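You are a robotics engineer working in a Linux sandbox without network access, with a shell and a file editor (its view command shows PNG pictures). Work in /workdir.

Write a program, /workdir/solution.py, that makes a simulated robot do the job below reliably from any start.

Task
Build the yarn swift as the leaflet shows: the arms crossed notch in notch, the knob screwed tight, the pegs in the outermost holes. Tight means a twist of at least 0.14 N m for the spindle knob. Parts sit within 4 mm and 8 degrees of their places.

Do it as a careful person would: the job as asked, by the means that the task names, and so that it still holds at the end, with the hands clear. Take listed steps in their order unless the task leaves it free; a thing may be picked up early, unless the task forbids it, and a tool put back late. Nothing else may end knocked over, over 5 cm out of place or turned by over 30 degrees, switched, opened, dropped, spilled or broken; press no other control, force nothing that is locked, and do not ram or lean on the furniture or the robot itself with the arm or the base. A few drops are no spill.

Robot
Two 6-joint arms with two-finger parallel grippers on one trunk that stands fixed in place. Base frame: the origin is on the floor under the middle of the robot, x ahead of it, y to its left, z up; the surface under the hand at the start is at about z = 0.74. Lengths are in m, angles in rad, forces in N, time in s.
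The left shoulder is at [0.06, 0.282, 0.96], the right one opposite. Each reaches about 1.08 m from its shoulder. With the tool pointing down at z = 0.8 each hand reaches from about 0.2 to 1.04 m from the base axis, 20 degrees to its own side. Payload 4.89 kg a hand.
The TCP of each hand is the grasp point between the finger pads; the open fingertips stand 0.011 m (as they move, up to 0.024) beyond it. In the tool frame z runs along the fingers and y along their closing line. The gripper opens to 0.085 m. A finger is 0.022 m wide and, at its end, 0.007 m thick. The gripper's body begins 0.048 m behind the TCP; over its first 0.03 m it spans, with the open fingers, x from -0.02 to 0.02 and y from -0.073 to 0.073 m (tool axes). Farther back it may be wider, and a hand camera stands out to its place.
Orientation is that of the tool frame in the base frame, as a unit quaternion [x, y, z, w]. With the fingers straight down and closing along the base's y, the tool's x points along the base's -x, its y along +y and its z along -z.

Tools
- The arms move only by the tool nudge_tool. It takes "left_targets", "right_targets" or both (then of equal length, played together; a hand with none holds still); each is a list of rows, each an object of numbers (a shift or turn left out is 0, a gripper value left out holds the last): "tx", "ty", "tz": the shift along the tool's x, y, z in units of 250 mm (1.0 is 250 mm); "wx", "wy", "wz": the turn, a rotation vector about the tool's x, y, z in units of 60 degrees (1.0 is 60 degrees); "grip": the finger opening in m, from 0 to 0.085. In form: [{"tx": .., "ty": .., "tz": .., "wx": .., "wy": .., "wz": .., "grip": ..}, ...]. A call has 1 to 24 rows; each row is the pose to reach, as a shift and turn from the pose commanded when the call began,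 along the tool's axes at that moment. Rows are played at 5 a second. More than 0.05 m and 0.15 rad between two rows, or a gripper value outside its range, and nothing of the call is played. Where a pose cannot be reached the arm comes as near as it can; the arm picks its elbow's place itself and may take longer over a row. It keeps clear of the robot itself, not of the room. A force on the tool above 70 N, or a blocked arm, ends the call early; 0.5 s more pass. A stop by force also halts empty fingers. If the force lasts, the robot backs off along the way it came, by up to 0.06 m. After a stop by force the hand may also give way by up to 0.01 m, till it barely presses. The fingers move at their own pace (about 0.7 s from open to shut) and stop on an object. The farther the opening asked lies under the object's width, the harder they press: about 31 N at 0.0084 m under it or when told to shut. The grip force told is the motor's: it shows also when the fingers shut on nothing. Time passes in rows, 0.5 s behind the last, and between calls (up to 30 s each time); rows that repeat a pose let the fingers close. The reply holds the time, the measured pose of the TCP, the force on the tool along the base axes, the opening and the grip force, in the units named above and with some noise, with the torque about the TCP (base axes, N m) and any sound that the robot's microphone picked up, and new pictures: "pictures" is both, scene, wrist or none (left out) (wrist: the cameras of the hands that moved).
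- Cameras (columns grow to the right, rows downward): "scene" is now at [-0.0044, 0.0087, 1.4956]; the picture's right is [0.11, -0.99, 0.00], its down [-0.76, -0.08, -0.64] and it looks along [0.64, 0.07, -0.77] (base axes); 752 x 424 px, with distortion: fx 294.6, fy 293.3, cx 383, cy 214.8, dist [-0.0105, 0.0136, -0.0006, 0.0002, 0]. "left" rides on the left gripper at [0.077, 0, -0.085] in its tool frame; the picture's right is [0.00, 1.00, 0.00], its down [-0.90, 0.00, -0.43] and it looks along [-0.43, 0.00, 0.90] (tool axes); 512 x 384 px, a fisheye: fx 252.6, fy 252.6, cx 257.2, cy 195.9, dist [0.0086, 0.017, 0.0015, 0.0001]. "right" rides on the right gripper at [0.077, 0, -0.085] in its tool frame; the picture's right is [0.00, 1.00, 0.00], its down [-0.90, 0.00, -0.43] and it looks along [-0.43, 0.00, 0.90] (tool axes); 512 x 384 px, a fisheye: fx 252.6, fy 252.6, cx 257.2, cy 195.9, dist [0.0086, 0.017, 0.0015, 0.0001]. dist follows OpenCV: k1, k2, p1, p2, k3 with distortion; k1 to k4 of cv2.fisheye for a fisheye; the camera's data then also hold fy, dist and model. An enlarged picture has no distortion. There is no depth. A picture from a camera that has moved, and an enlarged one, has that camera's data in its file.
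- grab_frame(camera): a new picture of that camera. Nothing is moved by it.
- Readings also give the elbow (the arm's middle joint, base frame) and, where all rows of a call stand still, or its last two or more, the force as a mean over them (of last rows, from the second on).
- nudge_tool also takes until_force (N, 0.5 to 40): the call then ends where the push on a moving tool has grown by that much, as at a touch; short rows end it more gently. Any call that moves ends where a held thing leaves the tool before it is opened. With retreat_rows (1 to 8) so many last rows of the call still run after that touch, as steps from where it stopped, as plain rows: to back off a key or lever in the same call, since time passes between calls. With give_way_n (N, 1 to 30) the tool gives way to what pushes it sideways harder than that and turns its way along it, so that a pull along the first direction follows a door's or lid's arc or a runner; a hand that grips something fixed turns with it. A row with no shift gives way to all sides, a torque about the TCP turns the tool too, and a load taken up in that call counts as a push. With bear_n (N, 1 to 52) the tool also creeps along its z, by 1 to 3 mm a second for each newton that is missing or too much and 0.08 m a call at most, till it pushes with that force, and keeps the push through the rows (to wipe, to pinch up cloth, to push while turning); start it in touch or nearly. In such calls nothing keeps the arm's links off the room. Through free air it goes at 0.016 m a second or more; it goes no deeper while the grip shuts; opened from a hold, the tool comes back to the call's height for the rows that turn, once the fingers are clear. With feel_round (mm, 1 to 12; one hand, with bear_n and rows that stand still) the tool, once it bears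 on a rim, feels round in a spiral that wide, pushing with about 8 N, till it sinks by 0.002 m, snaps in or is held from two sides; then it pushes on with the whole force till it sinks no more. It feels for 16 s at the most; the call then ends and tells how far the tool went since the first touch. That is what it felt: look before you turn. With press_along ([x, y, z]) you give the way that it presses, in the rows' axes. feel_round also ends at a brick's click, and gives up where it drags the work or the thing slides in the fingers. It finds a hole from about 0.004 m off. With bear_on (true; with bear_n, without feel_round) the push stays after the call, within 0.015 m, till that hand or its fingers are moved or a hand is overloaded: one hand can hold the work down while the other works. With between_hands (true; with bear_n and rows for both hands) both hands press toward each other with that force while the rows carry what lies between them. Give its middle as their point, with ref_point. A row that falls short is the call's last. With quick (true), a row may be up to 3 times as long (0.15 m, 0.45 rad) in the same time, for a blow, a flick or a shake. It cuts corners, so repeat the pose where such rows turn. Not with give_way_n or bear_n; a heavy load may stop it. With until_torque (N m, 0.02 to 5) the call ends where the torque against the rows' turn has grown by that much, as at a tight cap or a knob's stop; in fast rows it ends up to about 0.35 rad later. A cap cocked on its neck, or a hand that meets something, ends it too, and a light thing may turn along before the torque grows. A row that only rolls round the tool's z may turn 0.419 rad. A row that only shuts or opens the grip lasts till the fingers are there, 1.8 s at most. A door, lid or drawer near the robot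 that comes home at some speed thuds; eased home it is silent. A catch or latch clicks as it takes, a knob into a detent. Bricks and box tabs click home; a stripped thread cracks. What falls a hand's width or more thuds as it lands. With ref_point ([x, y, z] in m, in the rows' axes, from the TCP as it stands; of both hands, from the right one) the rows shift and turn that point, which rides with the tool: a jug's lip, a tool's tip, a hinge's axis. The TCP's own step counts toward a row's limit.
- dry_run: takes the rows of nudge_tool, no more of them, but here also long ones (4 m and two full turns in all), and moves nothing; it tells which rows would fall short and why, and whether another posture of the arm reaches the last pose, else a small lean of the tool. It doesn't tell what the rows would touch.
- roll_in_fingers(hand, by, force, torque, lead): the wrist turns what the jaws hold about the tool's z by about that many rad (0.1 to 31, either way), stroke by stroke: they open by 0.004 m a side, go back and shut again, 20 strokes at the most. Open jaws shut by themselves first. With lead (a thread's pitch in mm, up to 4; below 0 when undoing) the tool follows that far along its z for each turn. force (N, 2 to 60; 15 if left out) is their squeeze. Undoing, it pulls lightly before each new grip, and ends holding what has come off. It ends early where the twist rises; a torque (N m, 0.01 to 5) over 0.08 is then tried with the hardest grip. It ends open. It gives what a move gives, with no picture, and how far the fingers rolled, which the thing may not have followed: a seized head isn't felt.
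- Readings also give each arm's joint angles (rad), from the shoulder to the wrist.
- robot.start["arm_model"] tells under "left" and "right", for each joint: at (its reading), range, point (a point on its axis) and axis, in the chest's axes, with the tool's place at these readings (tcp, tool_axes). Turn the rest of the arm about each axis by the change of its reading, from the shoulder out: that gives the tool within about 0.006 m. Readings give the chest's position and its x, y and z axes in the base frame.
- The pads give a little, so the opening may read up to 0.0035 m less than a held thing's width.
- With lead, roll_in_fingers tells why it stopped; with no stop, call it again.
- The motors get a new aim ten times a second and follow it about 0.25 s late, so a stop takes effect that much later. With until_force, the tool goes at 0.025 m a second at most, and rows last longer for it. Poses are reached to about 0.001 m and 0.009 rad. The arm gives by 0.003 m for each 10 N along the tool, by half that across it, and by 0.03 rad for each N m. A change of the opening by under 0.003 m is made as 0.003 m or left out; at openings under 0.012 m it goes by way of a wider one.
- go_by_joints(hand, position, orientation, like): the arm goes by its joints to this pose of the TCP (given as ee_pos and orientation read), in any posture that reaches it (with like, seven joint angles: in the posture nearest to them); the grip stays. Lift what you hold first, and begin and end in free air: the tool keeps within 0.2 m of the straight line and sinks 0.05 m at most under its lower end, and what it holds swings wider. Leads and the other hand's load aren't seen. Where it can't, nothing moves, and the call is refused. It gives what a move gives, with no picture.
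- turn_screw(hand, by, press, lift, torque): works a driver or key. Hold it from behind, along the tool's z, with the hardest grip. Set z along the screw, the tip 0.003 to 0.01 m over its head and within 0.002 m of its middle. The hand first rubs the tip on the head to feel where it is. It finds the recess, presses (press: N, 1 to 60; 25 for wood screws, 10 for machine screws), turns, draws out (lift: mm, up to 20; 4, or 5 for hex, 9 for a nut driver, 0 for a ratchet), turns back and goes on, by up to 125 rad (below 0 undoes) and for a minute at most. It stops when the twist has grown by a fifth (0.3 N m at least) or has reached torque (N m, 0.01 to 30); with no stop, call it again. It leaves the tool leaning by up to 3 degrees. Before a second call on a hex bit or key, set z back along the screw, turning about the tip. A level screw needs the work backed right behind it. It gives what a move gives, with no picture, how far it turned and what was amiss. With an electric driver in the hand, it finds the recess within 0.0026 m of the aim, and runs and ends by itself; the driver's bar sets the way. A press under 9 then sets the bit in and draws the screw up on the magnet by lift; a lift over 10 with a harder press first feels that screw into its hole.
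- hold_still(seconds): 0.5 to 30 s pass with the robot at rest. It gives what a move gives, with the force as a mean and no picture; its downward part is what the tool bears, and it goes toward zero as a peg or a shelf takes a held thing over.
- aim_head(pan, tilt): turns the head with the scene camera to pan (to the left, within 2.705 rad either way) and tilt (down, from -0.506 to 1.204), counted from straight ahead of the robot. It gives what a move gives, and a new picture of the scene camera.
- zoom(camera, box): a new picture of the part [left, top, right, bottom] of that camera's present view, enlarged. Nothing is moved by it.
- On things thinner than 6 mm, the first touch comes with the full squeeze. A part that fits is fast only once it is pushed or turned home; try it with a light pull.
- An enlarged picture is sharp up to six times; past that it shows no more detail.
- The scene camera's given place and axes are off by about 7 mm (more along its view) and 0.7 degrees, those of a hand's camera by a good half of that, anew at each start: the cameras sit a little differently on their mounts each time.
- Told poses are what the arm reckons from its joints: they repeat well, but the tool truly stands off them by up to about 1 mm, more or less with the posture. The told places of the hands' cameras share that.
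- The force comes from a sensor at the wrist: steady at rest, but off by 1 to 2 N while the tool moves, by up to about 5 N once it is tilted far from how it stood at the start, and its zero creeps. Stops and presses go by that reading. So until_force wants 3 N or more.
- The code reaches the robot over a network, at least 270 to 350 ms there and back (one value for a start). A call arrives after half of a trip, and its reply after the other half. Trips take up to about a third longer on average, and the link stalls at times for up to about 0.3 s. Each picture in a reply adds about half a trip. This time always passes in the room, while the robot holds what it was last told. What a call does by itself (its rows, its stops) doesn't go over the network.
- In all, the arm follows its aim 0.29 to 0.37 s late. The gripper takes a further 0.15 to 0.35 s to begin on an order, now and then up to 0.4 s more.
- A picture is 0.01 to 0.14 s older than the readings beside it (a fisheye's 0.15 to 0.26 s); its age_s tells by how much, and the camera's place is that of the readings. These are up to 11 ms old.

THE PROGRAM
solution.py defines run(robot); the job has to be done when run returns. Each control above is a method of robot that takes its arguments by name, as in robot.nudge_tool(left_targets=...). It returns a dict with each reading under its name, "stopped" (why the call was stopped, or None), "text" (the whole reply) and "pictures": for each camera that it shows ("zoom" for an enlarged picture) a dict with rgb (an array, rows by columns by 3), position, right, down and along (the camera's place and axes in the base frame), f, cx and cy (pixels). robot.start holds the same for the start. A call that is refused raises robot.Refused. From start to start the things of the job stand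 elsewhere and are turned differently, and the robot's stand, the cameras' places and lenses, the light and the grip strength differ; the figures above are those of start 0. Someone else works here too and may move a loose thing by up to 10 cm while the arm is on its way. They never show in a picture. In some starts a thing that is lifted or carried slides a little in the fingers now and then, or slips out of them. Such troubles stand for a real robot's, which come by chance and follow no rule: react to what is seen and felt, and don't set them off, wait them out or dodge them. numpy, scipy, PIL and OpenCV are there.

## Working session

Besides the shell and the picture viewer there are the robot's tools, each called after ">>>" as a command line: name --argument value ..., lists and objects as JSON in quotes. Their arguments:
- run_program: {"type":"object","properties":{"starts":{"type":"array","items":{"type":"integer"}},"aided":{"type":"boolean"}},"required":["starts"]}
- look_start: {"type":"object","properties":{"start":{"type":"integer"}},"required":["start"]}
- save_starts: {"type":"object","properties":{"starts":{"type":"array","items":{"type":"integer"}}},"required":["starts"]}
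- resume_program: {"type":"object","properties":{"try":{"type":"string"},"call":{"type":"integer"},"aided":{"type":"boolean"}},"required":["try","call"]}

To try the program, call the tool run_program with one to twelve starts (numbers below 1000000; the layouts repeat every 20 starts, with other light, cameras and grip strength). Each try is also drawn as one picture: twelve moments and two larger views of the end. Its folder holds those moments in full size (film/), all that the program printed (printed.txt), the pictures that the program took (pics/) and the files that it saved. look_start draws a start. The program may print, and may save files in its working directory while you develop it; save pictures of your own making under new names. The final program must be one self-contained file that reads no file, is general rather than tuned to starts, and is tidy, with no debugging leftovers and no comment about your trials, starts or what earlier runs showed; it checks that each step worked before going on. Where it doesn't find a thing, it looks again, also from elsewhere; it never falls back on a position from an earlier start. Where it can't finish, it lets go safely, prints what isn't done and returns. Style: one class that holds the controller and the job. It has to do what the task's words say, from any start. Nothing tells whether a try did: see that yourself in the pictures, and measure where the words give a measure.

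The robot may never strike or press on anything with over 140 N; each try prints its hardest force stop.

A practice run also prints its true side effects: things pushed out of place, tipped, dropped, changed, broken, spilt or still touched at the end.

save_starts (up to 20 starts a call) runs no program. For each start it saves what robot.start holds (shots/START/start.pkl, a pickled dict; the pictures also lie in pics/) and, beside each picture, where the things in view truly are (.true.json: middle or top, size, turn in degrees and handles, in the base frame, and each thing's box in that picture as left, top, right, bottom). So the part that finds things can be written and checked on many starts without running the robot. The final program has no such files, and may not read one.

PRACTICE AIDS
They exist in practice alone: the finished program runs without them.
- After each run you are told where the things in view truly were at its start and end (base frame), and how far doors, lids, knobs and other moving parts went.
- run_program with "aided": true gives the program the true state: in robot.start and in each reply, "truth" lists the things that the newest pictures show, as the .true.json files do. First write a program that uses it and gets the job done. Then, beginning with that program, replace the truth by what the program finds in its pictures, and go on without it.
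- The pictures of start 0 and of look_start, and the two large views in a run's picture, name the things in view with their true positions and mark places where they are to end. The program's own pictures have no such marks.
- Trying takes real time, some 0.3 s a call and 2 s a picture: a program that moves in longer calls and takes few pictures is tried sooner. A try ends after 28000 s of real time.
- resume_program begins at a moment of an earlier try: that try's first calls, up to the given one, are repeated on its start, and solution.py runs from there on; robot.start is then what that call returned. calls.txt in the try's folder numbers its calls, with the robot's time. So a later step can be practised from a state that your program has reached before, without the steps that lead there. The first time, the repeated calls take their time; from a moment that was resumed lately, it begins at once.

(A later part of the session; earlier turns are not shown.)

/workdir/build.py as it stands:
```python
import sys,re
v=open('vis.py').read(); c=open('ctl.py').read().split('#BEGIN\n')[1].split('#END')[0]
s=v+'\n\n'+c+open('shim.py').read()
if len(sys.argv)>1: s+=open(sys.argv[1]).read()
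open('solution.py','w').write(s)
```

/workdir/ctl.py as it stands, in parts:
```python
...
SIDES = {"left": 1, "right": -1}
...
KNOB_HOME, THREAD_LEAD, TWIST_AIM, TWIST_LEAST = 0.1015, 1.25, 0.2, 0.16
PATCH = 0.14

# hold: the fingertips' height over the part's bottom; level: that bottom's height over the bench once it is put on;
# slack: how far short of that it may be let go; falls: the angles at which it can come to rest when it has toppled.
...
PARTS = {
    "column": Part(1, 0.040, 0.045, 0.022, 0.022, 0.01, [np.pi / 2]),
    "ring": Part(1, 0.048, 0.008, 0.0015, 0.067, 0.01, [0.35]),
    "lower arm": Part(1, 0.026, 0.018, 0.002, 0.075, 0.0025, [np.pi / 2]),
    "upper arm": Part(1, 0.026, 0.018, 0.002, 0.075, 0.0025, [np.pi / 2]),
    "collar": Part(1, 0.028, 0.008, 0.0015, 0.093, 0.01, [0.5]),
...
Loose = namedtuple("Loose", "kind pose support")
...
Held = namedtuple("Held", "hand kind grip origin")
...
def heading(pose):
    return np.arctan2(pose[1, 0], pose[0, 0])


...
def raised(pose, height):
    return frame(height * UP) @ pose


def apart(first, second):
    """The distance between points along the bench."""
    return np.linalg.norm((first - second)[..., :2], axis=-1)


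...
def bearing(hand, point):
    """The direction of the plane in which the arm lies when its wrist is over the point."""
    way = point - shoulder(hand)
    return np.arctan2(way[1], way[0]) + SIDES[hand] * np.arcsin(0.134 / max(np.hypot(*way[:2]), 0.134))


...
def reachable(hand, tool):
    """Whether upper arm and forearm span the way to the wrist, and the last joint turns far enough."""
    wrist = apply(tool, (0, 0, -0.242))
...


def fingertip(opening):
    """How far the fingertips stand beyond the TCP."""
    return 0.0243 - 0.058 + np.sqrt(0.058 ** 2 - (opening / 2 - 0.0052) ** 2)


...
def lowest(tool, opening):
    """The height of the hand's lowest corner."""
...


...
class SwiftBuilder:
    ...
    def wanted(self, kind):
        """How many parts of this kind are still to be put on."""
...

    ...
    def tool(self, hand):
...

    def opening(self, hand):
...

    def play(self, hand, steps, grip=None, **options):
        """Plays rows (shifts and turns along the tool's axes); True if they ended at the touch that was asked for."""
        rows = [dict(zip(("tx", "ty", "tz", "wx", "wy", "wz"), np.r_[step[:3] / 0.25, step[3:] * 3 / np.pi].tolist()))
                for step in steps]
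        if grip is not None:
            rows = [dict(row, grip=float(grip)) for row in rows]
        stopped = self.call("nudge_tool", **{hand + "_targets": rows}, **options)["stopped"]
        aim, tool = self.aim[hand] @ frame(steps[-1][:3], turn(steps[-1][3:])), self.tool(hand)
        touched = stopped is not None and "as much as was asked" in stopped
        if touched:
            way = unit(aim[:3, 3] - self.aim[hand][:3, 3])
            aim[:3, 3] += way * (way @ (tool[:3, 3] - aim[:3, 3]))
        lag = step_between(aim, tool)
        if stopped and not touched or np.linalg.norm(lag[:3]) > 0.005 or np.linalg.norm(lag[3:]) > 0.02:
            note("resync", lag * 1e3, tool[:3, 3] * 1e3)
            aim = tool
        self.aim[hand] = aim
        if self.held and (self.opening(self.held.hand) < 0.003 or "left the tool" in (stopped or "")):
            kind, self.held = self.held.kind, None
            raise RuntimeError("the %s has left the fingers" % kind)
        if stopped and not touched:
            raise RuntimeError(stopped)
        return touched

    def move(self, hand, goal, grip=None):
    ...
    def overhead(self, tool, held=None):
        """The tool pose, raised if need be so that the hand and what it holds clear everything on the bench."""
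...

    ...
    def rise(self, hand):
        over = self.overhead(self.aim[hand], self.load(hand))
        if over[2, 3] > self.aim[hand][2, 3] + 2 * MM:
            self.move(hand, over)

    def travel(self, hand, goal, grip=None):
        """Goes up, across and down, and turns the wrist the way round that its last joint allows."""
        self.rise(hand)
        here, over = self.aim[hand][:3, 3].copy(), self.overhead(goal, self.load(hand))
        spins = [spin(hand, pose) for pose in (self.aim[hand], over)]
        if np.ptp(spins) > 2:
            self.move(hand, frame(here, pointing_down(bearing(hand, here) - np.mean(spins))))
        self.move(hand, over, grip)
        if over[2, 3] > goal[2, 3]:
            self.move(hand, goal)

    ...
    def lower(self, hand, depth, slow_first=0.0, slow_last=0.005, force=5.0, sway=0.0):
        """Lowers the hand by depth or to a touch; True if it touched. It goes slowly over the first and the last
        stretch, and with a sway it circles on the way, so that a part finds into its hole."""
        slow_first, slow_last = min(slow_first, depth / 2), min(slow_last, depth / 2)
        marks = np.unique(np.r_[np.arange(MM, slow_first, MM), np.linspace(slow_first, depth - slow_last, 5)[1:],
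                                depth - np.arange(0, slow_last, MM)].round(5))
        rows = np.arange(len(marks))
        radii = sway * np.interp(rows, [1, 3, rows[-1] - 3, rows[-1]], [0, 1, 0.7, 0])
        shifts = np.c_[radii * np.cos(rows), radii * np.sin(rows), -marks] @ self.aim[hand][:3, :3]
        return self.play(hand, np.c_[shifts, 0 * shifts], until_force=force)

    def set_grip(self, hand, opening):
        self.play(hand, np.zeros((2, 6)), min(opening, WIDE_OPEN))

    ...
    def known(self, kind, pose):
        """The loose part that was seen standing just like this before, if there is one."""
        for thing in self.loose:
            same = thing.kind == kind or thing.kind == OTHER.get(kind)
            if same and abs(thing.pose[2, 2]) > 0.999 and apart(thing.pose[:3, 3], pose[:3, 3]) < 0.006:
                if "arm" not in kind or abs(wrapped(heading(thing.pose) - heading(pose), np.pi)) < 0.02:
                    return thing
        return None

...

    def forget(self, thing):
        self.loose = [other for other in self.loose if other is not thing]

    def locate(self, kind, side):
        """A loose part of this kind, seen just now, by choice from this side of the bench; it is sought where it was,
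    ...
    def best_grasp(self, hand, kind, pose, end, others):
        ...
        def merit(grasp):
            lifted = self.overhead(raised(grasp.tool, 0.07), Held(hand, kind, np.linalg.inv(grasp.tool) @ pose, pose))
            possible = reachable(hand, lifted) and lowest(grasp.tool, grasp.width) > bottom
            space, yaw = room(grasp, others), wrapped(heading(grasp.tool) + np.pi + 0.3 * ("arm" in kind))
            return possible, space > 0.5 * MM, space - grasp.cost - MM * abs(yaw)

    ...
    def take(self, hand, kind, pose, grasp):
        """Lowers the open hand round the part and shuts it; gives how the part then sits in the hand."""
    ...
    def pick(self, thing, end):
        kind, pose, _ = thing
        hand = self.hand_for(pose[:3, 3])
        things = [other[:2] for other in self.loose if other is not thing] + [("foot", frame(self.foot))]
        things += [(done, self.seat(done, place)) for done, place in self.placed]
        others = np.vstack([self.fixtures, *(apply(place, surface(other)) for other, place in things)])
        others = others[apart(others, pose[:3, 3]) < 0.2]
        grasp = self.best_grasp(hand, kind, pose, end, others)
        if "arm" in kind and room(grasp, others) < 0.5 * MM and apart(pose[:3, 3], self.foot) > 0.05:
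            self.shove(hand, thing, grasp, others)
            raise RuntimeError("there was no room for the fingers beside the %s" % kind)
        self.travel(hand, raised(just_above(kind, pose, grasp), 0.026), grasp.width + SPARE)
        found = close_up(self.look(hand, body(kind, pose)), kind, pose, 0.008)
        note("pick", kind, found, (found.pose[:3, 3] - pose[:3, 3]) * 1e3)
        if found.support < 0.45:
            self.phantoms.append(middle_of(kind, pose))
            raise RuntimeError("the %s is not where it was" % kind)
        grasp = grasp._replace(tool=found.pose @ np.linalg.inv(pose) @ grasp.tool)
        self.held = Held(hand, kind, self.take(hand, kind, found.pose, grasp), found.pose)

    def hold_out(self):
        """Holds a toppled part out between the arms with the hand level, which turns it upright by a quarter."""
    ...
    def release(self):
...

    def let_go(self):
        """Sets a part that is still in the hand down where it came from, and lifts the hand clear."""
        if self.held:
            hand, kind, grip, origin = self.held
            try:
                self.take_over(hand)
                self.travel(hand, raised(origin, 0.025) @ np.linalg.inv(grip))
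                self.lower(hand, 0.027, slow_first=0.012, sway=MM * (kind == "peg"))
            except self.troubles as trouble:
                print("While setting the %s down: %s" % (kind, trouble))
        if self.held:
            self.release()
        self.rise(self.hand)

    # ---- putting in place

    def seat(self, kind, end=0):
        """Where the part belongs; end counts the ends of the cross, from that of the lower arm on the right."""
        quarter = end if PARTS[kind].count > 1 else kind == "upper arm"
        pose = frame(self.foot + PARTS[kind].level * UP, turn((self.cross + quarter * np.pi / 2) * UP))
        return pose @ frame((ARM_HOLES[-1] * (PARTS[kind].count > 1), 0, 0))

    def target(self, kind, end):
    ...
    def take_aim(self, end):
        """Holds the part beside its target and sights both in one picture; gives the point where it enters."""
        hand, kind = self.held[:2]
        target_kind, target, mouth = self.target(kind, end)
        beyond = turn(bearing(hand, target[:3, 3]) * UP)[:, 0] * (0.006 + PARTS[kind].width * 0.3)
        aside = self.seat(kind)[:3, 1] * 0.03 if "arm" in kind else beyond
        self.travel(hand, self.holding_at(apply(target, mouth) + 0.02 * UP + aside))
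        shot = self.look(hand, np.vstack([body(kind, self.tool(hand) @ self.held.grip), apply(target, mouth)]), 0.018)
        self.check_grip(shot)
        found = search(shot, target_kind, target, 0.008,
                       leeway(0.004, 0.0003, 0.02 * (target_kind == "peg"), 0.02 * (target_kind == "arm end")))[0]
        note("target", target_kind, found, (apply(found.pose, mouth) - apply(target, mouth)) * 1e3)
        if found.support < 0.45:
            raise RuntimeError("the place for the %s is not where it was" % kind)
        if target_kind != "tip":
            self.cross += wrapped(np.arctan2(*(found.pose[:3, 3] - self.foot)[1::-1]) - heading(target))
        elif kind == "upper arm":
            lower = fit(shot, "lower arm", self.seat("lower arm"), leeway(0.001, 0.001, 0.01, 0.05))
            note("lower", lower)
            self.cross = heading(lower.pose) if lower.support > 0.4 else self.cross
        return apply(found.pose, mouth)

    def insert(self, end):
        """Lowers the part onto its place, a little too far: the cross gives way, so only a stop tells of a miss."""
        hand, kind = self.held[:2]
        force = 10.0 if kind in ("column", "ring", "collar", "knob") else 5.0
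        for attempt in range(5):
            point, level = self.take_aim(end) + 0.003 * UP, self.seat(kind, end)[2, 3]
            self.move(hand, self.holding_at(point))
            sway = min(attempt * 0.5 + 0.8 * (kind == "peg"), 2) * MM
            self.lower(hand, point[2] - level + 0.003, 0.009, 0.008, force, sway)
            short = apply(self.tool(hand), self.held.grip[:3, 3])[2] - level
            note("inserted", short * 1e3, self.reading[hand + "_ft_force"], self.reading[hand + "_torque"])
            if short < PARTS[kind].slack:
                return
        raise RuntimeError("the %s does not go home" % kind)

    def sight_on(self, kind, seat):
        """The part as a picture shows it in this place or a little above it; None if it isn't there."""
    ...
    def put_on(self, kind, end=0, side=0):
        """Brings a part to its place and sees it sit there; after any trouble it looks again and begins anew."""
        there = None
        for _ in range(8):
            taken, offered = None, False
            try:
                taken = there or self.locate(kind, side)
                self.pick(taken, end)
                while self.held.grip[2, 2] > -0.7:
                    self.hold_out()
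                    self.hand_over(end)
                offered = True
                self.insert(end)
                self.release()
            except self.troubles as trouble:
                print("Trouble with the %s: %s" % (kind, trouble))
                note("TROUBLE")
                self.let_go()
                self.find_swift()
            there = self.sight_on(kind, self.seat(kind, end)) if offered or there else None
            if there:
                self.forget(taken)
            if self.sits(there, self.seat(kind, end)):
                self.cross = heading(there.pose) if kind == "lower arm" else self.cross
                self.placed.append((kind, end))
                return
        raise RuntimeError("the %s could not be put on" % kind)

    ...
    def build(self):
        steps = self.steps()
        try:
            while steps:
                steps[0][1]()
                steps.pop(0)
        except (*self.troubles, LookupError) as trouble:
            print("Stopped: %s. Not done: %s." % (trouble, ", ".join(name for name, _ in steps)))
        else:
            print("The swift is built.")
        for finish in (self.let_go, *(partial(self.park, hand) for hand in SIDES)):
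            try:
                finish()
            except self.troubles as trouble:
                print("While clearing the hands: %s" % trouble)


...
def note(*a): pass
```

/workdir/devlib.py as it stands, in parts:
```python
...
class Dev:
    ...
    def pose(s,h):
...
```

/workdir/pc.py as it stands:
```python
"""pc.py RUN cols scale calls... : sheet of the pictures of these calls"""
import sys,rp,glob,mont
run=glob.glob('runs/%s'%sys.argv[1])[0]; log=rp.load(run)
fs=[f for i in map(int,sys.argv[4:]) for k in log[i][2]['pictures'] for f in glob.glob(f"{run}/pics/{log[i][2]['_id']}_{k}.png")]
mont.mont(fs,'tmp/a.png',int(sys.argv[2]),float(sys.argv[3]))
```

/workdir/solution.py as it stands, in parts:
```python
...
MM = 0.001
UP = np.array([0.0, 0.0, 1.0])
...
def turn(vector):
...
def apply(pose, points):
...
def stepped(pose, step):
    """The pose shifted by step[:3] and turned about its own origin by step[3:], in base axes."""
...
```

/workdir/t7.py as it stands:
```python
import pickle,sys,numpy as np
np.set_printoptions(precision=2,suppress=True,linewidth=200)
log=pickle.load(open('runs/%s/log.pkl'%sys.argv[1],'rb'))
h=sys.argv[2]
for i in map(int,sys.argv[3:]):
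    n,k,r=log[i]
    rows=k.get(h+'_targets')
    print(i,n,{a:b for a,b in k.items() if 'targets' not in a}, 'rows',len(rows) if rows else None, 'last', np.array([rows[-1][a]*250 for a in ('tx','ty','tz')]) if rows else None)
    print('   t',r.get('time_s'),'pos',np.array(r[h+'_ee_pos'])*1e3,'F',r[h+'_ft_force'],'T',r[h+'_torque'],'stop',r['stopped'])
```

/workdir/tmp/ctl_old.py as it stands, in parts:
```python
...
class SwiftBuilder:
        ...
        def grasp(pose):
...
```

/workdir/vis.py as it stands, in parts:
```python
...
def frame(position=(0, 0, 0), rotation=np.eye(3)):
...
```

```bash
cd /workdir && grep -v "^  \|checked" runs/014_start8/printed.txt | grep -n -i "trouble\|TEXT\|resync\|REFUSED\|twist\|rolled" | cut -c1-220; awk '/^#3[1-9][0-9] |^Trouble/' runs/014_start8/printed.txt | cut -c1-200
```

```text
19:#84 TEXT nudge_tool stopped in row 5 (left hand): the held thing left the tool; the commanded pose is now the measured one
20:#84 resync [-0.29  0.09  9.99  4.    0.   -0.  ] [636.73 433.17 879.57]
21:Trouble with the ring: the ring has left the fingers
22:#84 TROUBLE
62:#182 TEXT roll_in_fingers fingers rolled: 17.977 | strokes: 7
63:#182 rolled 105.86808878517884 None
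64:#183 TEXT roll_in_fingers fingers rolled: 15.708 | strokes: 6
65:#183 rolled 103.66808878517885 None
66:#184 TEXT roll_in_fingers fingers rolled: 4.014 | strokes: 4 | stopped: the twist at the wrist rose to the torque asked for
67:#184 rolled 104.06808878517882 the twist at the wrist rose to the torque asked for
68:#186 twist 0.16
69:#187 twist 0.19999999999999998
70:#188 twist 0.16
71:#189 twist 0.21
122:#291 TEXT nudge_tool stopped in row 13 (left hand): the held thing left the tool; the commanded pose is now the measured one
123:#291 resync [-0.57 -0.01  1.66 -6.95  9.77 -7.49] [936.83  37.77 981.67]
124:Trouble with the roller: the roller has left the fingers
125:#291 TROUBLE
147:#353 TEXT nudge_tool left hand out of reach, approached as far as the arm can: row 15 (row 15: joint 3 at its end (1 is at the shoulder); short by 0.005 m and 0.052 rad)
148:#353 resync [-4.17  3.19 -1.59 -0.76  5.42 63.85] [899.63 103.07 942.17]
151:#359 TEXT nudge_tool left hand out of reach, approached as far as the arm can: row 5 (row 5: joint 3, 6 at its end (1 is at the shoulder); short by 0.011 m and 0.0 rad)
152:#359 resync [-1.65  0.23 24.3   2.29  3.8   0.69] [902.63 105.07 926.47]
153:Trouble with the roller: the left arm fell short of a pose
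154:#359 TROUBLE
155:#360 TEXT nudge_tool left hand out of reach, approached as far as the arm can: row 1 (row 1: joint 3, 6 at its end (1 is at the shoulder); short by 0.013 m and 0.0 rad)
156:#360 resync [-1.6   0.67 12.43 -1.    6.24 -0.01] [900.93 104.97 938.27]
158:#361 TEXT nudge_tool heard: thud
166:Trouble with the roller: the fingers met something beside the roller
167:#374 TROUBLE
175:Trouble with the roller: the fingers met something beside the roller
176:#386 TROUBLE
Trouble with the ring: the ring has left the fingers
Trouble with the roller: the roller has left the fingers
#311 inserted -3.0800577277473318 [1.2, -1.9, -0.8] [0.28, 0.09, 0.18]
#314 sits roller <[924.08  37.57 838.22] ax [0.21 1.8 ] h -0.1 s 0.85> [-0.44 -0.16 -0.04]
#316 grasp roller yaw 0.0 tilt 0.0 (0.032, 0.0) (np.True_, np.True_, np.float64(0.012)) 0.012
#319 pick roller <[ 668.52 -293.66  744.5 ] ax [-0.  0.] h -0.0 s 0.93> [-0.11 -0.17 -0.16]
#322 gripped 0.0292 [0.3, -0.7, 0.7] [ 0.12 -0.64 -0.12  8.    2.   -2.  ]
#325 in hand roller <[607.71  46.34 923.34] ax [2.32 2.14] h 29.5 s 0.82> change [ 0.02 -0.18  0.34  1.78 -0.09  0.01] open 0.0292
#325 target peg <[594.1   38.56 816.26] ax [-0.65  1.05] h 179.9 s 0.80> [-0.48  0.12 -0.01]
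#327 inserted -3.225409161753845 [1.4, -0.3, 1.1] [0.05, 0.19, 0.02]
#330 sits roller <[594.64  38.57 838.94] ax [-1.09  1.45] h 179.9 s 0.82> [0.12 0.01 0.67]
#350   toppled roller <[920.42  98.18 757.29] ax [-945.81  324.66] h -108.9 s 0.76> <[921.7   98.96 754.19] ax [-947.13  320.85] h -108.7 s 0.92>
#351   toppled roller <[877.12  53.2  759.8 ] ax [ 15.04 999.72] h 179.1 s 0.46> <[881.61  53.54 761.08] ax [  2.6  999.06] h 179.8 s 0.09>
#351 grasp roller yaw 161.0 tilt 0.0 (0.021, 0.0) (np.False_, np.False_, np.float64(-0.0028149628407747943)) 0.0
#353 TEXT nudge_tool left hand out of reach, approached as far as the arm can: row 15 (row 15: joint 3 at its end (1 is at the shoulder); short by 0.005 m and 0.052 rad)
#353 resync [-4.17  3.19 -1.59 -0.76  5.42 63.85] [899.63 103.07 942.17]
#355 pick roller <[921.54  98.89 754.1 ] ax [-947.75  319.  ] h -108.6 s 0.92> [-0.17 -0.07 -0.09]
#358 gripped 0.0191 [-0.3, -1.2, 1.0] [-0.16 -0.21 -0.37  2.29  3.8   0.69]
#359 TEXT nudge_tool left hand out of reach, approached as far as the arm can: row 5 (row 5: joint 3, 6 at its end (1 is at the shoulder); short by 0.011 m and 0.0 rad)
#359 resync [-1.65  0.23 24.3   2.29  3.8   0.69] [902.63 105.07 926.47]
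Trouble with the roller: the left arm fell short of a pose
#359 TROUBLE
#360 TEXT nudge_tool left hand out of reach, approached as far as the arm can: row 1 (row 1: joint 3, 6 at its end (1 is at the shoulder); short by 0.013 m and 0.0 rad)
#360 resync [-1.6   0.67 12.43 -1.    6.24 -0.01] [900.93 104.97 938.27]
#361 TEXT nudge_tool heard: thud
#365   rival <[758.85  37.58 739.24] ax [0. 0.] h -0.0 s 0.44> <[701.92 -52.27 739.26] ax [0. 0.] h 0.0 s 0.28>
#365 foot <[758.85  37.58 739.24] ax [0. 0.] h -0.0 s 0.44>
#365 cross <[758.69  37.28 814.41] ax [ 0. -0.] h -3.7 s 0.69>
#368   toppled roller <[929.95 186.99 756.46] ax [-999.97    6.02] h -90.3 s 0.81> <[930.95 187.78 753.65] ax [-999.99    2.7 ] h -90.2 s 0.94>
#369   toppled roller <[1022.71  183.74  760.39] ax [  -4.61 -999.97] h -0.3 s 0.44> <[1024.69  187.03  754.5 ] ax [   4.51 -999.88] h 0.3 s 0.46>
#369 grasp roller yaw 90.0 tilt 0.0 (0.054, 0.005) (np.True_, np.True_, np.float64(0.005431901573892579)) 0.012
#372 pick roller <[930.59 187.46 754.56] ax [-1000.       2.45] h -90.1 s 0.92> [-0.36 -0.32  0.91]
Trouble with the roller: the fingers met something beside the roller
#374 TROUBLE
#377   rival <[759.03  37.61 739.24] ax [ 0. -0.] h -0.0 s 0.43> <[759.    37.59 739.24] ax [ 0. -0.] h -0.0 s 0.43>
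#377 foot <[759.03  37.61 739.24] ax [ 0. -0.] h -0.0 s 0.43>
#377 cross <[758.8   37.27 814.59] ax [ 0. -0.] h -3.7 s 0.71>
#380   toppled roller <[930.34 187.49 756.38] ax [-999.97    2.  ] h -90.1 s 0.75> <[930.97 187.67 754.15] ax [-1000.       2.19] h -90.1 s 0.94>
#381   toppled roller <[899.7  129.03 760.31] ax [  6.02 999.9 ] h 179.7 s 0.43> <[901.28 129.7  776.51] ax [  0.77 998.93] h 180.0 s 0.18>
#381 grasp roller yaw 90.0 tilt 0.0 (0.054, 0.005) (np.True_, np.False_, np.float64(-0.006568610371813081)) 0.0
#384 pick roller <[930.69 187.56 754.52] ax [-1000.       2.23] h -90.1 s 0.93> [-0.28 -0.1   0.37]
Trouble with the roller: the fingers met something beside the roller
#386 TROUBLE
#389   rival <[759.08  37.51 739.23] ax [ 0. -0.] h -0.0 s 0.43> <[759.05  37.49 739.23] ax [ 0. -0.] h -0.0 s 0.43>
#389 foot <[759.08  37.51 739.23] ax [ 0. -0.] h -0.0 s 0.43>
#389 cross <[758.67  37.55 814.12] ax [0. 0.] h -91.0 s 0.70>
#392   toppled roller <[876.15 187.66 756.78] ax [999.99  -0.75] h 90.0 s 0.75> <[876.88 187.94 754.44] ax [1000.     -1.99] h 89.9 s 0.94>
#393   toppled roller <[900.06 129.08 760.21] ax [  0.1  999.91] h 180.0 s 0.47> <[900.58 129.92 775.64] ax [  5.64 999.  ] h 179.7 s 0.16>
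#393 grasp roller yaw -0.0 tilt 0.0 (0.021, 0.0) (np.True_, np.True_, np.float64(0.011181613938495795)) 0.011183603808467488
#396 pick roller <[876.45 187.81 754.2 ] ax [1000.     -2.21] h 89.9 s 0.93> [-0.43 -0.13 -0.25]
#399 gripped 0.0191 [-0.4, -1.8, 1.1] [-0.11 -0.19  0.2  -2.   -0.8  -2.21]
```

```bash
cd /workdir && python3 t7.py 014_start8 left 288 289 290 291 370 371 373 374 385 386 | cut -c1-230; awk '/^#(28[0-9]|29[0-9]|30[0-9]) /' runs/014_start8/printed.txt | cut -c1-200; python3 pc.py 014_start8 3 0.8 293 349 355 365 372 384
```

```text
288 nudge_tool {'until_force': 5.0} rows 9 last [ 9.81  0.   23.19]
   t 782.8 pos [808.5 348.3 803. ] F [0.8, -1.0, 0.1] T [0.15, 0.11, 0.04] stop None
289 nudge_tool {} rows 2 last [0. 0. 0.]
   t 784.7 pos [808.4 348.3 803. ] F [1.0, -1.3, 0.4] T [0.19, 0.14, 0.06] stop None
290 nudge_tool {} rows 7 last [ -66.98   -0.   -158.42]
   t 787.1 pos [809.5 348.5 974.8] F [0.9, -1.0, -0.4] T [0.16, 0.1, 0.02] stop None
291 nudge_tool {} rows 13 last [-120.03 -311.47   42.17]
   t 790.4 pos [937.1  36.8 981.4] F [0.9, -1.2, 0.0] T [0.16, 0.1, 0.02] stop stopped in row 13 (left hand): the held thing left the tool; the commanded pose is now the measured one
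370 nudge_tool {} rows 18 last [-37.67  63.06  53.38]
   t 1286.3 pos [904.8 186.5 940.6] F [-0.5, -1.8, 1.1] T [0.25, -0.1, 0.01] stop None
371 nudge_tool {} rows 6 last [ -0.19   0.52 121.  ]
   t 1288.6 pos [904.1 187.3 819.6] F [0.0, -1.3, 1.1] T [0.18, -0.02, 0.03] stop None
373 nudge_tool {} rows 2 last [ 0.54  0.33 25.16]
   t 1291.0 pos [903.8 186.5 794.5] F [-0.4, -1.6, 1.4] T [0.24, -0.09, 0.02] stop None
374 nudge_tool {'until_force': 5.0} rows 9 last [ 0.   -0.02 28.08]
   t 1293.2 pos [904.2 186.6 774. ] F [0.1, -1.3, 0.6] T [0.19, 0.0, 0.02] stop stopped in row 6 (left hand): the force on the tool changed by as much as was asked; the commanded pose now lies on the row's line, as far along as th
385 nudge_tool {} rows 2 last [ 0.08  0.49 25.88]
   t 1348.2 pos [903.4 186.4 794.1] F [0.3, -1.7, 1.0] T [0.22, 0.03, 0.03] stop None
386 nudge_tool {'until_force': 5.0} rows 9 last [ 0.   -0.01 27.89]
   t 1350.4 pos [903.8 186.7 772.1] F [0.0, -1.6, 0.7] T [0.24, -0.03, 0.01] stop stopped in row 6 (left hand): the force on the tool changed by as much as was asked; the commanded pose now lies on the row's line, as far along as 
#281 sits roller <[756.66 202.47 838.57] ax [-0.8   0.91] h 91.1 s 0.86> [ 0.25 -0.64  0.31]
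#283 grasp roller yaw 0.0 tilt 0.4 (0.032, 0.0) (np.True_, np.True_, np.float64(0.011999999999987136)) 0.012
#286 pick roller <[812.07 349.31 744.55] ax [0. 0.] h -0.0 s 0.92> [-0.63 -0.27 -0.15]
#289 gripped 0.0317 [1.0, -1.3, 0.4] [ 0.23 -0.04 -0.28 -3.92  7.56  0.79]
#291 TEXT nudge_tool stopped in row 13 (left hand): the held thing left the tool; the commanded pose is now the measured one
#291 resync [-0.57 -0.01  1.66 -6.95  9.77 -7.49] [936.83  37.77 981.67]
#291 TROUBLE
#293   rival <[759.04  37.74 739.23] ax [0. 0.] h -0.0 s 0.42> <[759.01  37.73 739.23] ax [0. 0.] h -0.0 s 0.42>
#293 foot <[759.04  37.74 739.23] ax [0. 0.] h -0.0 s 0.42>
#293 cross <[758.94  37.66 814.26] ax [ 0. -0.] h -0.1 s 0.72>
#295 sits roller <[923.04  33.55 846.29] ax [-2.59 -2.33] h -0.1 s 0.14> [-1.47 -4.22  8.03]
#300 grasp roller yaw 0.0 tilt 0.5 (0.032, 0.0) (np.True_, np.True_, np.float64(0.011999999999943306)) 0.012
#303 pick roller <[ 798.45 -290.64  744.66] ax [0. 0.] h -0.0 s 0.93> [-0.29 -0.39  0.02]
#306 gripped 0.0317 [1.2, -2.2, -0.5] [-0.53 -0.06  0.29  1.44 -3.05 -2.43]
#309 in hand roller <[938.36  43.67 922.47] ax [2.42 5.47] h 19.8 s 0.94> change [ 0.42 -0.08 -0.27 -1.04 -0.08 -0.  ] open 0.0317
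#309 target peg <[923.92  37.74 816.23] ax [3.23 3.41] h -0.1 s 0.89> [-0.31  0.26 -0.03]
```

View /workdir/runs/014_start8/film.png

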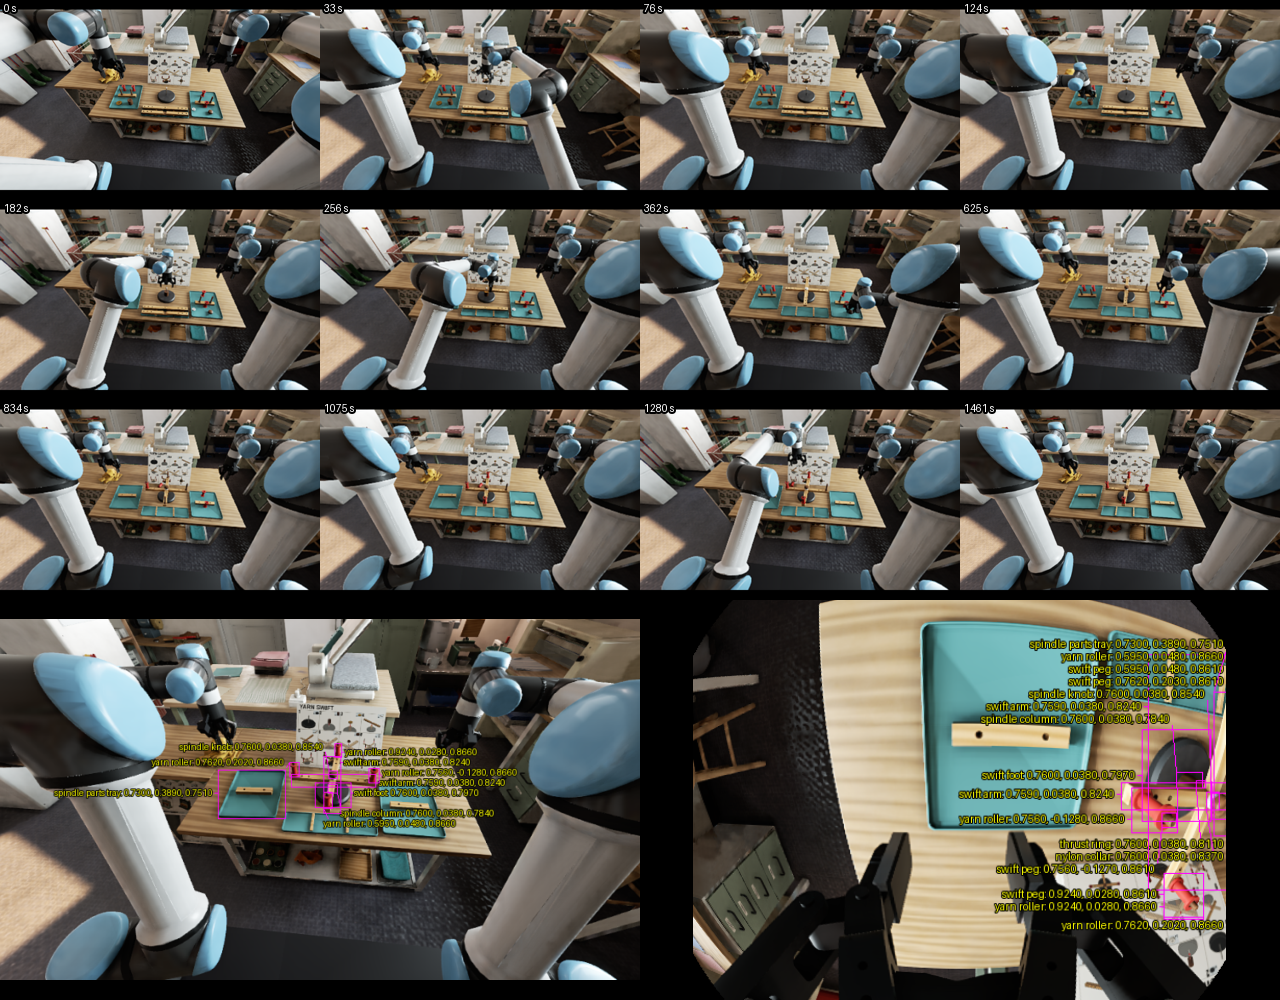

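View /workdir/tmp/a.png

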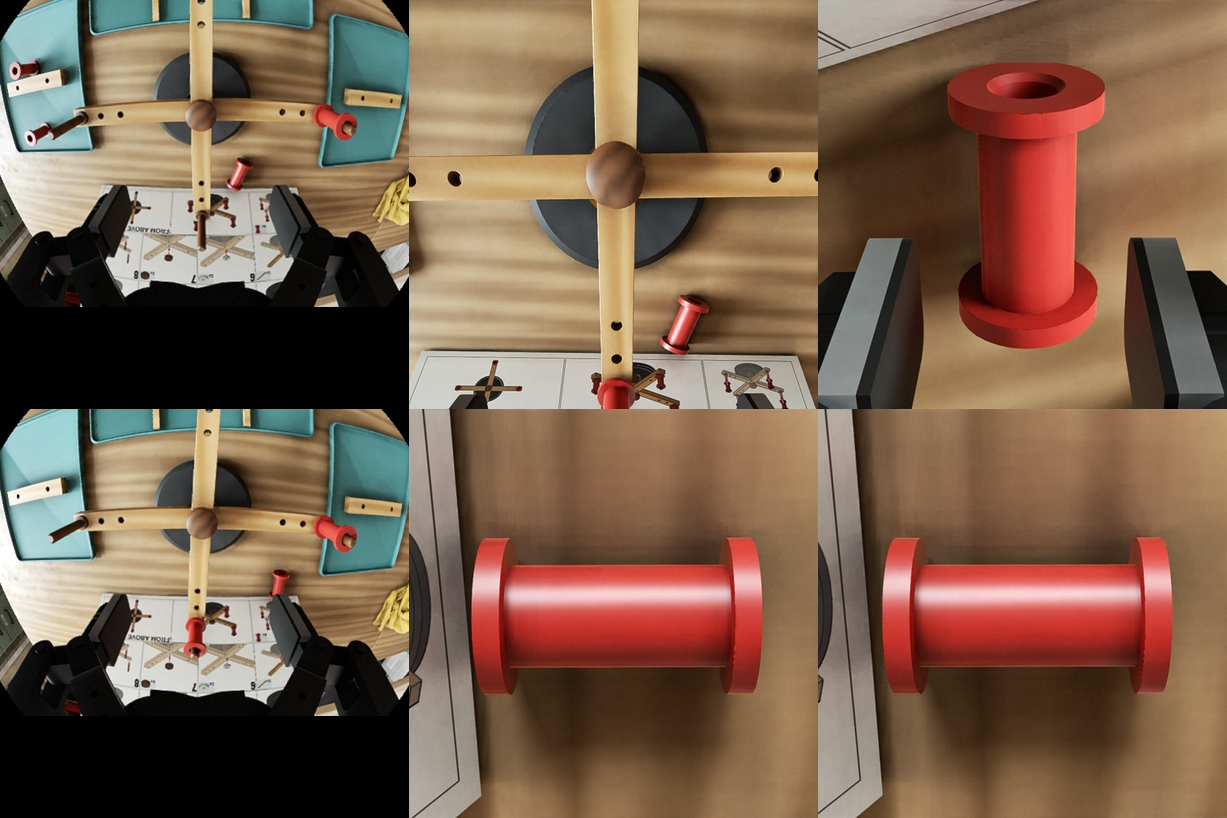

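```bash
cd /workdir && cp solution.py tmp/solution_014.py && python3 - <<'E'
s=open('ctl.py').read()
def rep(a,b):
    global s
    assert s.count(a)==1,(s.count(a),a)
    s=s.replace(a,b)
rep('''def fingertip(opening):''','''def leaned(hand, tool):
    """The tool pose, pointed outward by as little as brings it within the arm's reach."""
    across = turn(bearing(hand, tool[:3, 3]) * UP)[:, 1]
    poses = (stepped(tool, np.r_[0, 0, 0, -angle * across]) for angle in np.arange(0, 0.45, 0.05))
    return next((pose for pose in poses if reachable(hand, pose)), tool)


def fingertip(opening):''')
rep('''        if over[2, 3] > self.aim[hand][2, 3] + 2 * MM:
            self.move(hand, over)
''','''        if over[2, 3] > self.aim[hand][2, 3] + 2 * MM:
            self.move(hand, leaned(hand, over))
''')
rep('''        self.move(hand, over, grip)
        if over[2, 3] > goal[2, 3]:''','''        self.move(hand, leaned(hand, over), grip)
        if over[2, 3] > goal[2, 3]:''')
rep('''        marks = np.unique(np.r_[np.arange(MM, slow_first, MM), np.linspace(slow_first, depth - slow_last, 5)[1:],
                                depth - np.arange(0, slow_last, MM)].round(5))
''','''        between = np.linspace(slow_first, depth - slow_last, max(5, int(depth / 0.04) + 2))[1:]
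        marks = np.unique(np.r_[np.arange(MM, slow_first, MM), between, depth - np.arange(0, slow_last, MM)].round(5))
''')
rep('''    def set_grip(self''','''    def jiggle(self, hand):
        """Bears lightly on the held part and circles, so that it drops in where it has caught on an edge."""
        rows = np.arange(24)
        radii = 1.2 * MM * np.interp(rows, [0, 8, 20, 23], [0.4, 1, 1, 0])
        self.play(hand, np.c_[radii * np.cos(rows), radii * np.sin(rows), np.zeros((24, 4))], bear_n=4.0)
        self.aim[hand] = self.tool(hand)

    def set_grip(self''')
rep('''            lifted = self.overhead(raised(grasp.tool, 0.07), Held(hand, kind, np.linalg.inv(grasp.tool) @ pose, pose))
            possible = reachable(hand, lifted) and lowest(grasp.tool, grasp.width) > bottom
''','''            possible = reachable(hand, raised(grasp.tool, 0.07)) and lowest(grasp.tool, grasp.width) > bottom
''')
old=s[s.index("    def let_go(self):"):s.index("    # ---- putting in place")]
rep(old,'''    def go_through(self, *actions):
        """Does each of the actions, also where one before it has failed."""
        for action in actions:
            try:
                action()
            except self.troubles as trouble:
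                print("While clearing the hands: %s" % trouble)

    def let_go(self):
        """Sets a part that is still in the hand down where it came from, and lifts the hand clear."""
        if self.held:
            hand, kind, grip, origin = self.held
            place = origin @ np.linalg.inv(grip)
            self.go_through(partial(self.take_over, hand), partial(self.travel, hand, raised(place, 0.025)))
            depth = max(self.aim[hand][2, 3] - place[2, 3], 0) + 0.002
            self.go_through(partial(self.lower, hand, depth, slow_first=0.01, sway=MM * (kind == "peg")))
        self.go_through(self.release if self.held else partial(self.rise, self.hand))

''')
rep('''        for finish in (self.let_go, *(partial(self.park, hand) for hand in SIDES)):
            try:
                finish()
            except self.troubles as trouble:
                print("While clearing the hands: %s" % trouble)
''','''        self.go_through(self.let_go, *(partial(self.park, hand) for hand in SIDES))
''')
rep('''            self.cross = heading(lower.pose) if lower.support > 0.4 else self.cross
        return''','''            if lower.support > 0.4:
                self.cross = heading(lower.pose)
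                mouth = np.clip((lower.pose - found.pose)[:3, 3] * [SHARE, SHARE, 0], -0.6 * MM, 0.6 * MM)
        return''')
old=s[s.index("            sway = min(attempt"):s.index('        raise RuntimeError("the %s does not go home"')]
rep(old,'''            sway = min(0.8 + attempt * 0.3, 1.5) * MM * (kind == "peg")
            self.lower(hand, point[2] - level + 0.003, 0.009, 0.008, force, sway)
            for _ in range(0 if kind == "peg" else 2):
                if not self.home(level):
                    self.jiggle(hand)
            if self.home(level):
                return
''')
rep('''    def insert(self, end):''','''    def home(self, level):
        """Whether the held part has come down far enough to be let go."""
        hand, kind, grip, _ = self.held
        note("inserted", (apply(self.tool(hand), grip[:3, 3])[2] - level) * 1e3, self.reading[hand + "_ft_force"], self.tool(hand)[:3, 3] * 1e3)
        return apply(self.tool(hand), grip[:3, 3])[2] < level + PARTS[kind].slack

    def insert(self, end):''')
rep("PATCH = 0.14\n","PATCH = 0.14\nSHARE = 0.7\n")
open('ctl.py','w').write(s)
E
cat > b2.py <<'E'
def _body(b):
    global SHARE
    hand=b.held.hand
    for SHARE in (0,0,0,-0.5,0.7,0.7,0.7):
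        note("SHARE",SHARE)
        b.insert(0)
E
python3 state.py 014_start16 119 b2.py; sed -n 115,123p runs/014_start16/calls.txt | cut -c1-150
```

```text
115 241.3 s nudge_tool
116 244.1 s nudge_tool
117 245.9 s nudge_tool
118 247.9 s nudge_tool
119 252.7 s nudge_tool
120 253.1 s zoom
121 255.0 s nudge_tool
122 258.9 s nudge_tool
123 260.5 s nudge_tool
```

```bash
cd /workdir && cat > b2.py <<'E'
def _body(b):
    global SHARE
    orig=b.take_aim
    for SHARE,off in ((0,(0,0)),(0.7,(0,0)),(0.7,(.8,0)),(0.7,(0,-.8)),(0.7,(-.7,.7)),(0.7,(0,0)),(0.7,(.7,.7)),(0.7,(-.7,-.7)),(0.7,(0,0))):
        note("SHARE",SHARE,off)
        b.take_aim=lambda end: orig(end)+np.r_[off,0]*MM
        b.insert(0)
    b.release(); b.sight_on("upper arm",b.seat("upper arm"))
E
python3 state.py 014_start16 119 b2.py
```

```text
(no output)
```

>>> resume_program --try "014_start16" --call 119

```text
start 16: the program ran to its end; ended at 406 s after 61 calls; force stops 0; side effects: none; picture: runs/015_start16/film.png
truly, at the start (base frame, m): 
truly, at the end (base frame, m): swift foot middle [0.642, 0.037, 0.797], turned -91.0 degrees; spindle column middle [0.642, 0.037, 0.784], turned -121.0 degrees; thrust ring middle [0.642, 0.038, 0.811], turned -120.0 degrees; nylon collar middle [0.539, -0.391, 0.749], turned -152.0 degrees; swift arm middle [0.641, 0.037, 0.824], turned -91.0 degrees; swift arm middle [0.641, 0.037, 0.824], turned -1.0 degrees; swift peg middle [0.623, 0.436, 0.791], turned -98.0 degrees; yarn roller middle [0.702, 0.425, 0.772], turned -98.0 degrees; swift peg middle [0.61, 0.347, 0.791], turned -98.0 degrees; yarn roller middle [0.689, 0.336, 0.772], turned -98.0 degrees; swift peg middle [0.6, -0.247, 0.791], turned -90.0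 degrees; yarn roller middle [0.525, -0.23, 0.772], turned -84.0 degrees; swift peg middle [0.6, -0.337, 0.791], turned -90.0 degrees; yarn roller middle [0.488, -0.254, 0.772], turned 162.0 degrees; spindle knob middle [0.519, -0.295, 0.757], turned -74.0 degrees; swift arm tray middle [0.482, 0.034, 0.746], turned -92.0 degrees
inserted 0.2876609122727247 [2.9, 1.0, 2.2] [677.5   36.76 840.99]
#35 SHARE 0.7 (0, 0)
#38 in hand upper arm <[642.75  67.62 873.63] ax [ 4.97 -3.11] h -1.5 s 0.83> change [-0.04  0.02  0.15 -0.02  3.68 -0.05] open 0.0259
#38 target tip <[642.47  36.93 854.27] ax [0. 0.] h 0.0 s 0.77> [-0.24 -0.11  0.01]
#38 lower <[642.37  36.63 815.31] ax [-0.52 -2.03] h -91.1 s 0.81>
#40 inserted 0.3487001950680524 [-0.2, 0.2, 0.6] [677.7   35.96 841.19]
#40 inserted 0.3487001950680524 [-0.2, 0.2, 0.6] [677.7   35.96 841.19]
#40 inserted 0.3487001950680524 [-0.2, 0.2, 0.6] [677.7   35.96 841.19]
#40 SHARE 0.7 (0.7, 0.7)
#43 in hand upper arm <[643.27  67.12 873.49] ax [2.36 6.57] h -1.5 s 0.87> change [ 0.12 -0.11 -0.47 -3.89  4.95 -0.45] open 0.0259
#43 target tip <[642.37  36.89 854.27] ax [0. 0.] h 0.0 s 0.85> [-0.34 -0.16  0.01]
#43 lower <[642.29  36.56 815.2 ] ax [-0.39 -1.86] h -91.2 s 0.81>
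#45 inserted 16.911142660495095 [0.3, -0.3, -1.0] [678.4   36.86 858.29]
#46 resync [-0.3  -0.08 17.4  -2.46  1.68  1.65] [678.4   36.56 840.89]
#46 inserted -0.4883137756512834 [0.3, 0.2, 2.5] [678.4   36.56 840.89]
#46 inserted -0.4883137756512834 [0.3, 0.2, 2.5] [678.4   36.56 840.89]
#46 SHARE 0.7 (-0.7, -0.7)
#49 in hand upper arm <[642.79  67.52 873.93] ax [ 7.65 -0.47] h -1.4 s 0.83> change [-0.09  0.    0.66 -1.27  6.01  0.59] open 0.0259
#49 target tip <[642.25  37.18 854.26] ax [0. 0.] h 0.0 s 0.82> [-0.45  0.13  0.01]
#49 lower <[642.47  37.1  815.18] ax [-0.14 -1.69] h -91.2 s 0.80>
#51 inserted 16.924648901090023 [0.4, 1.5, -1.0] [677.2   35.66 857.99]
#52 resync [-0.4   0.22  8.7   4.74  1.6  -1.04] [677.    35.86 849.29]
#52 inserted 8.363812371425583 [0.7, -0.7, 2.9] [677.    35.86 849.29]
#53 resync [ 0.16 -0.09  8.2  -2.01 -1.97  2.02] [676.9   35.66 841.09]
#53 inserted 0.09361279564323866 [0.6, 0.5, -1.1] [676.9   35.66 841.09]
#53 SHARE 0.7 (0, 0)
#56 in hand upper arm <[642.92  66.6  874.21] ax [1.12 3.69] h -1.4 s 0.84> change [-0.   -0.03  0.1  -2.3   2.58 -0.28] open 0.0259
#56 target tip <[642.25  36.36 854.27] ax [ 0. -0.] h 0.0 s 0.84> [-0.46 -0.69  0.02]
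#56 lower <[642.14  36.21 815.26] ax [-0.57 -1.85] h -91.4 s 0.83>
#58 inserted -0.008455924331407516 [0.1, 0.5, 0.5] [677.5   36.06 840.89]
#58 inserted -0.008455924331407516 [0.1, 0.5, 0.5] [677.5   36.06 840.89]
#58 inserted -0.008455924331407516 [0.1, 0.5, 0.5] [677.5   36.06 840.89]
#61 sits upper arm <[642.18  36.71 814.76] ax [ 3.97 -2.84] h -1.4 s 0.75> [-0.52 -0.34 -0.49]
real 346 cpu 3
```

```bash
cd /workdir && grep "SHARE\|inserted\|TEXT" runs/015_start16/printed.txt | uniq | cut -c1-140
```

```text
#0 SHARE 0 (0, 0)
#4 inserted 8.806497603776386 [0.4, 0.2, 0.3] [677.7   36.96 849.89]
#5 inserted 8.777626979356024 [0.8, -0.1, 2.8] [678.    37.16 849.79]
#6 inserted 8.777626979356024 [0.1, -0.4, 3.1] [677.9   37.16 849.79]
#11 inserted 8.664538410900091 [-0.2, -0.3, 0.8] [678.4   36.86 849.69]
#12 inserted -0.006382533741966512 [0.0, 0.1, 2.8] [678.3   37.06 841.09]
#12 SHARE 0.7 (0, 0)
#17 inserted 0.3288859169829905 [-0.1, 0.2, 0.7] [678.4   36.86 840.99]
#17 SHARE 0.7 (0.8, 0)
#22 inserted 0.21581997312192236 [-0.3, 0.4, 0.7] [678.2   36.76 840.79]
#22 SHARE 0.7 (0, -0.8)
#27 inserted 8.344200880378683 [-0.3, 0.0, 0.0] [678.2   35.86 849.39]
#28 inserted 6.444627784503387 [-0.3, 0.6, -0.8] [677.8   36.26 847.49]
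#29 inserted -0.15543367175963052 [0.0, 0.5, 2.5] [678.    35.66 840.89]
#29 SHARE 0.7 (-0.7, 0.7)
#34 inserted 17.21679569279244 [0.0, 0.3, -1.2] [677.4   36.86 857.99]
#35 inserted 0.2876609122727247 [2.9, 1.0, 2.2] [677.5   36.76 840.99]
#35 SHARE 0.7 (0, 0)
#40 inserted 0.3487001950680524 [-0.2, 0.2, 0.6] [677.7   35.96 841.19]
#40 SHARE 0.7 (0.7, 0.7)
#45 inserted 16.911142660495095 [0.3, -0.3, -1.0] [678.4   36.86 858.29]
#46 inserted -0.4883137756512834 [0.3, 0.2, 2.5] [678.4   36.56 840.89]
#46 SHARE 0.7 (-0.7, -0.7)
#51 inserted 16.924648901090023 [0.4, 1.5, -1.0] [677.2   35.66 857.99]
#52 inserted 8.363812371425583 [0.7, -0.7, 2.9] [677.    35.86 849.29]
#53 inserted 0.09361279564323866 [0.6, 0.5, -1.1] [676.9   35.66 841.09]
#53 SHARE 0.7 (0, 0)
#58 inserted -0.008455924331407516 [0.1, 0.5, 0.5] [677.5   36.06 840.89]
```

```bash
cd /workdir && python3 - <<'E'
s=open('ctl.py').read()
def rep(a,b):
    global s
    assert s.count(a)==1,(s.count(a),a)
    s=s.replace(a,b)
rep("PATCH = 0.14\nSHARE = 0.7\n","PATCH = 0.14\n")
rep("[SHARE, SHARE, 0]","[0.7, 0.7, 0]")
rep('''    def jiggle(self, hand):''','''    def jiggle(self, hand, radius):''')
rep('''        rows = np.arange(24)
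        radii = 1.2 * MM * np.interp(rows, [0, 8, 20, 23], [0.4, 1, 1, 0])
        self.play(hand, np.c_[radii * np.cos(rows), radii * np.sin(rows), np.zeros((24, 4))], bear_n=4.0)
''','''        angles = np.linspace(0, 18, 24)
        radii = radius * np.interp(angles, [0, 6, 16, 18], [0.4, 1, 1, 0])
        self.play(hand, np.c_[radii * np.cos(angles), radii * np.sin(angles), np.zeros((24, 4))], bear_n=4.0)
''')
rep('''            for _ in range(0 if kind == "peg" else 2):
                if not self.home(level):
                    self.jiggle(hand)
''','''            for radius in () if kind == "peg" else (1.2, 1.5, 1.8):
                if not self.home(level):
                    self.jiggle(hand, radius * MM)
''')
rep('''            kind, self.held = self.held.kind, None
            raise''','''            kind, spot, self.held = self.held.kind, self.tool(self.held.hand)[:2, 3], None
            self.loose.append(Loose(kind, frame((*spot, self.foot[2])), 0.0))
            raise''')
rep('''            if same and abs(thing.pose[2, 2]) > 0.999 and apart(thing.pose[:3, 3], pose[:3, 3]) < 0.006:
''','''            standing = thing.support and abs(thing.pose[2, 2]) > 0.999
            if same and standing and apart(thing.pose[:3, 3], pose[:3, 3]) < 0.006:
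''')
rep('''    def forget(self, thing):
        self.loose = [other for other in self.loose if other is not thing]

''','')
rep('''self.take(hand, kind, found.pose, grasp), found.pose)
''','''self.take(hand, kind, found.pose, grasp), found.pose)
        self.loose = [other for other in self.loose if other is not thing]
''')
rep('''sway=MM * (kind == "peg")))
''','''sway=MM * (kind == "peg")))
            self.loose.append(Loose(kind, origin, 0.0))
''')
rep('''            taken, offered = None, False
            try:
                taken = there or self.locate(kind, side)
                self.pick(taken, end)
''','''            offered = False
            try:
                self.pick(there or self.locate(kind, side), end)
''')
rep('''            if there:
                self.forget(taken)
''','''            if there:
                self.loose = [thing for thing in self.loose
                              if thing.kind != kind or apart(thing.pose[:3, 3], there.pose[:3, 3]) > 0.05]
''')
open('ctl.py','w').write(s)
E
cat > stress.py <<'E'
# practice only: lets chosen parts fall on their first way, to exercise the recovery
_pick = SwiftBuilder.pick
_seen = {}
def _stress_pick(self, thing, end):
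    if not _seen:
        _seen["rng"] = rng = np.random.default_rng(int(abs(self.foot[0] * 1e6 + self.foot[1] * 1e7)))
        _seen["plan"] = _plan(rng)
        note("PLAN", _seen["plan"])
    _pick(self, thing, end)
    hand, kind = self.held[:2]
    key = (kind, PARTS[kind].count - self.wanted(kind))
    if key in _seen["plan"]:
        _seen["plan"].remove(key)
        rng = _seen["rng"]
        self.rise(hand)
        share = rng.uniform(0.1, 0.8) * (rng.random() < 0.3)
        goal = self.aim[hand].copy()
        goal[:2, 3] += share * (self.seat(kind, end)[:2, 3] - goal[:2, 3])
        goal = stepped(goal, np.r_[0, 0, 0, rng.normal(0, 0.06, 2), 0])
        self.move(hand, leaned(hand, goal))
        note("DROP", kind, share, goal[:3, 3] * 1e3)
        self.set_grip(hand, self.opening(hand) + 0.012)
        self.set_grip(hand, 0)
        self.set_grip(hand, 0)
SwiftBuilder.pick = _stress_pick
def _plan(rng):
    singles = ["column", "ring", "lower arm", "upper arm", "collar", "knob"]
    return [(str(k), 0) for k in rng.choice(singles, 2, replace=False, p=[.25, .1, .12, .12, .13, .28])] + [("peg", int(rng.integers(4))), ("roller", int(rng.integers(4)))]
E
python3 build.py stress.py && python3 -c "import solution"
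```

```text
(no output)
```

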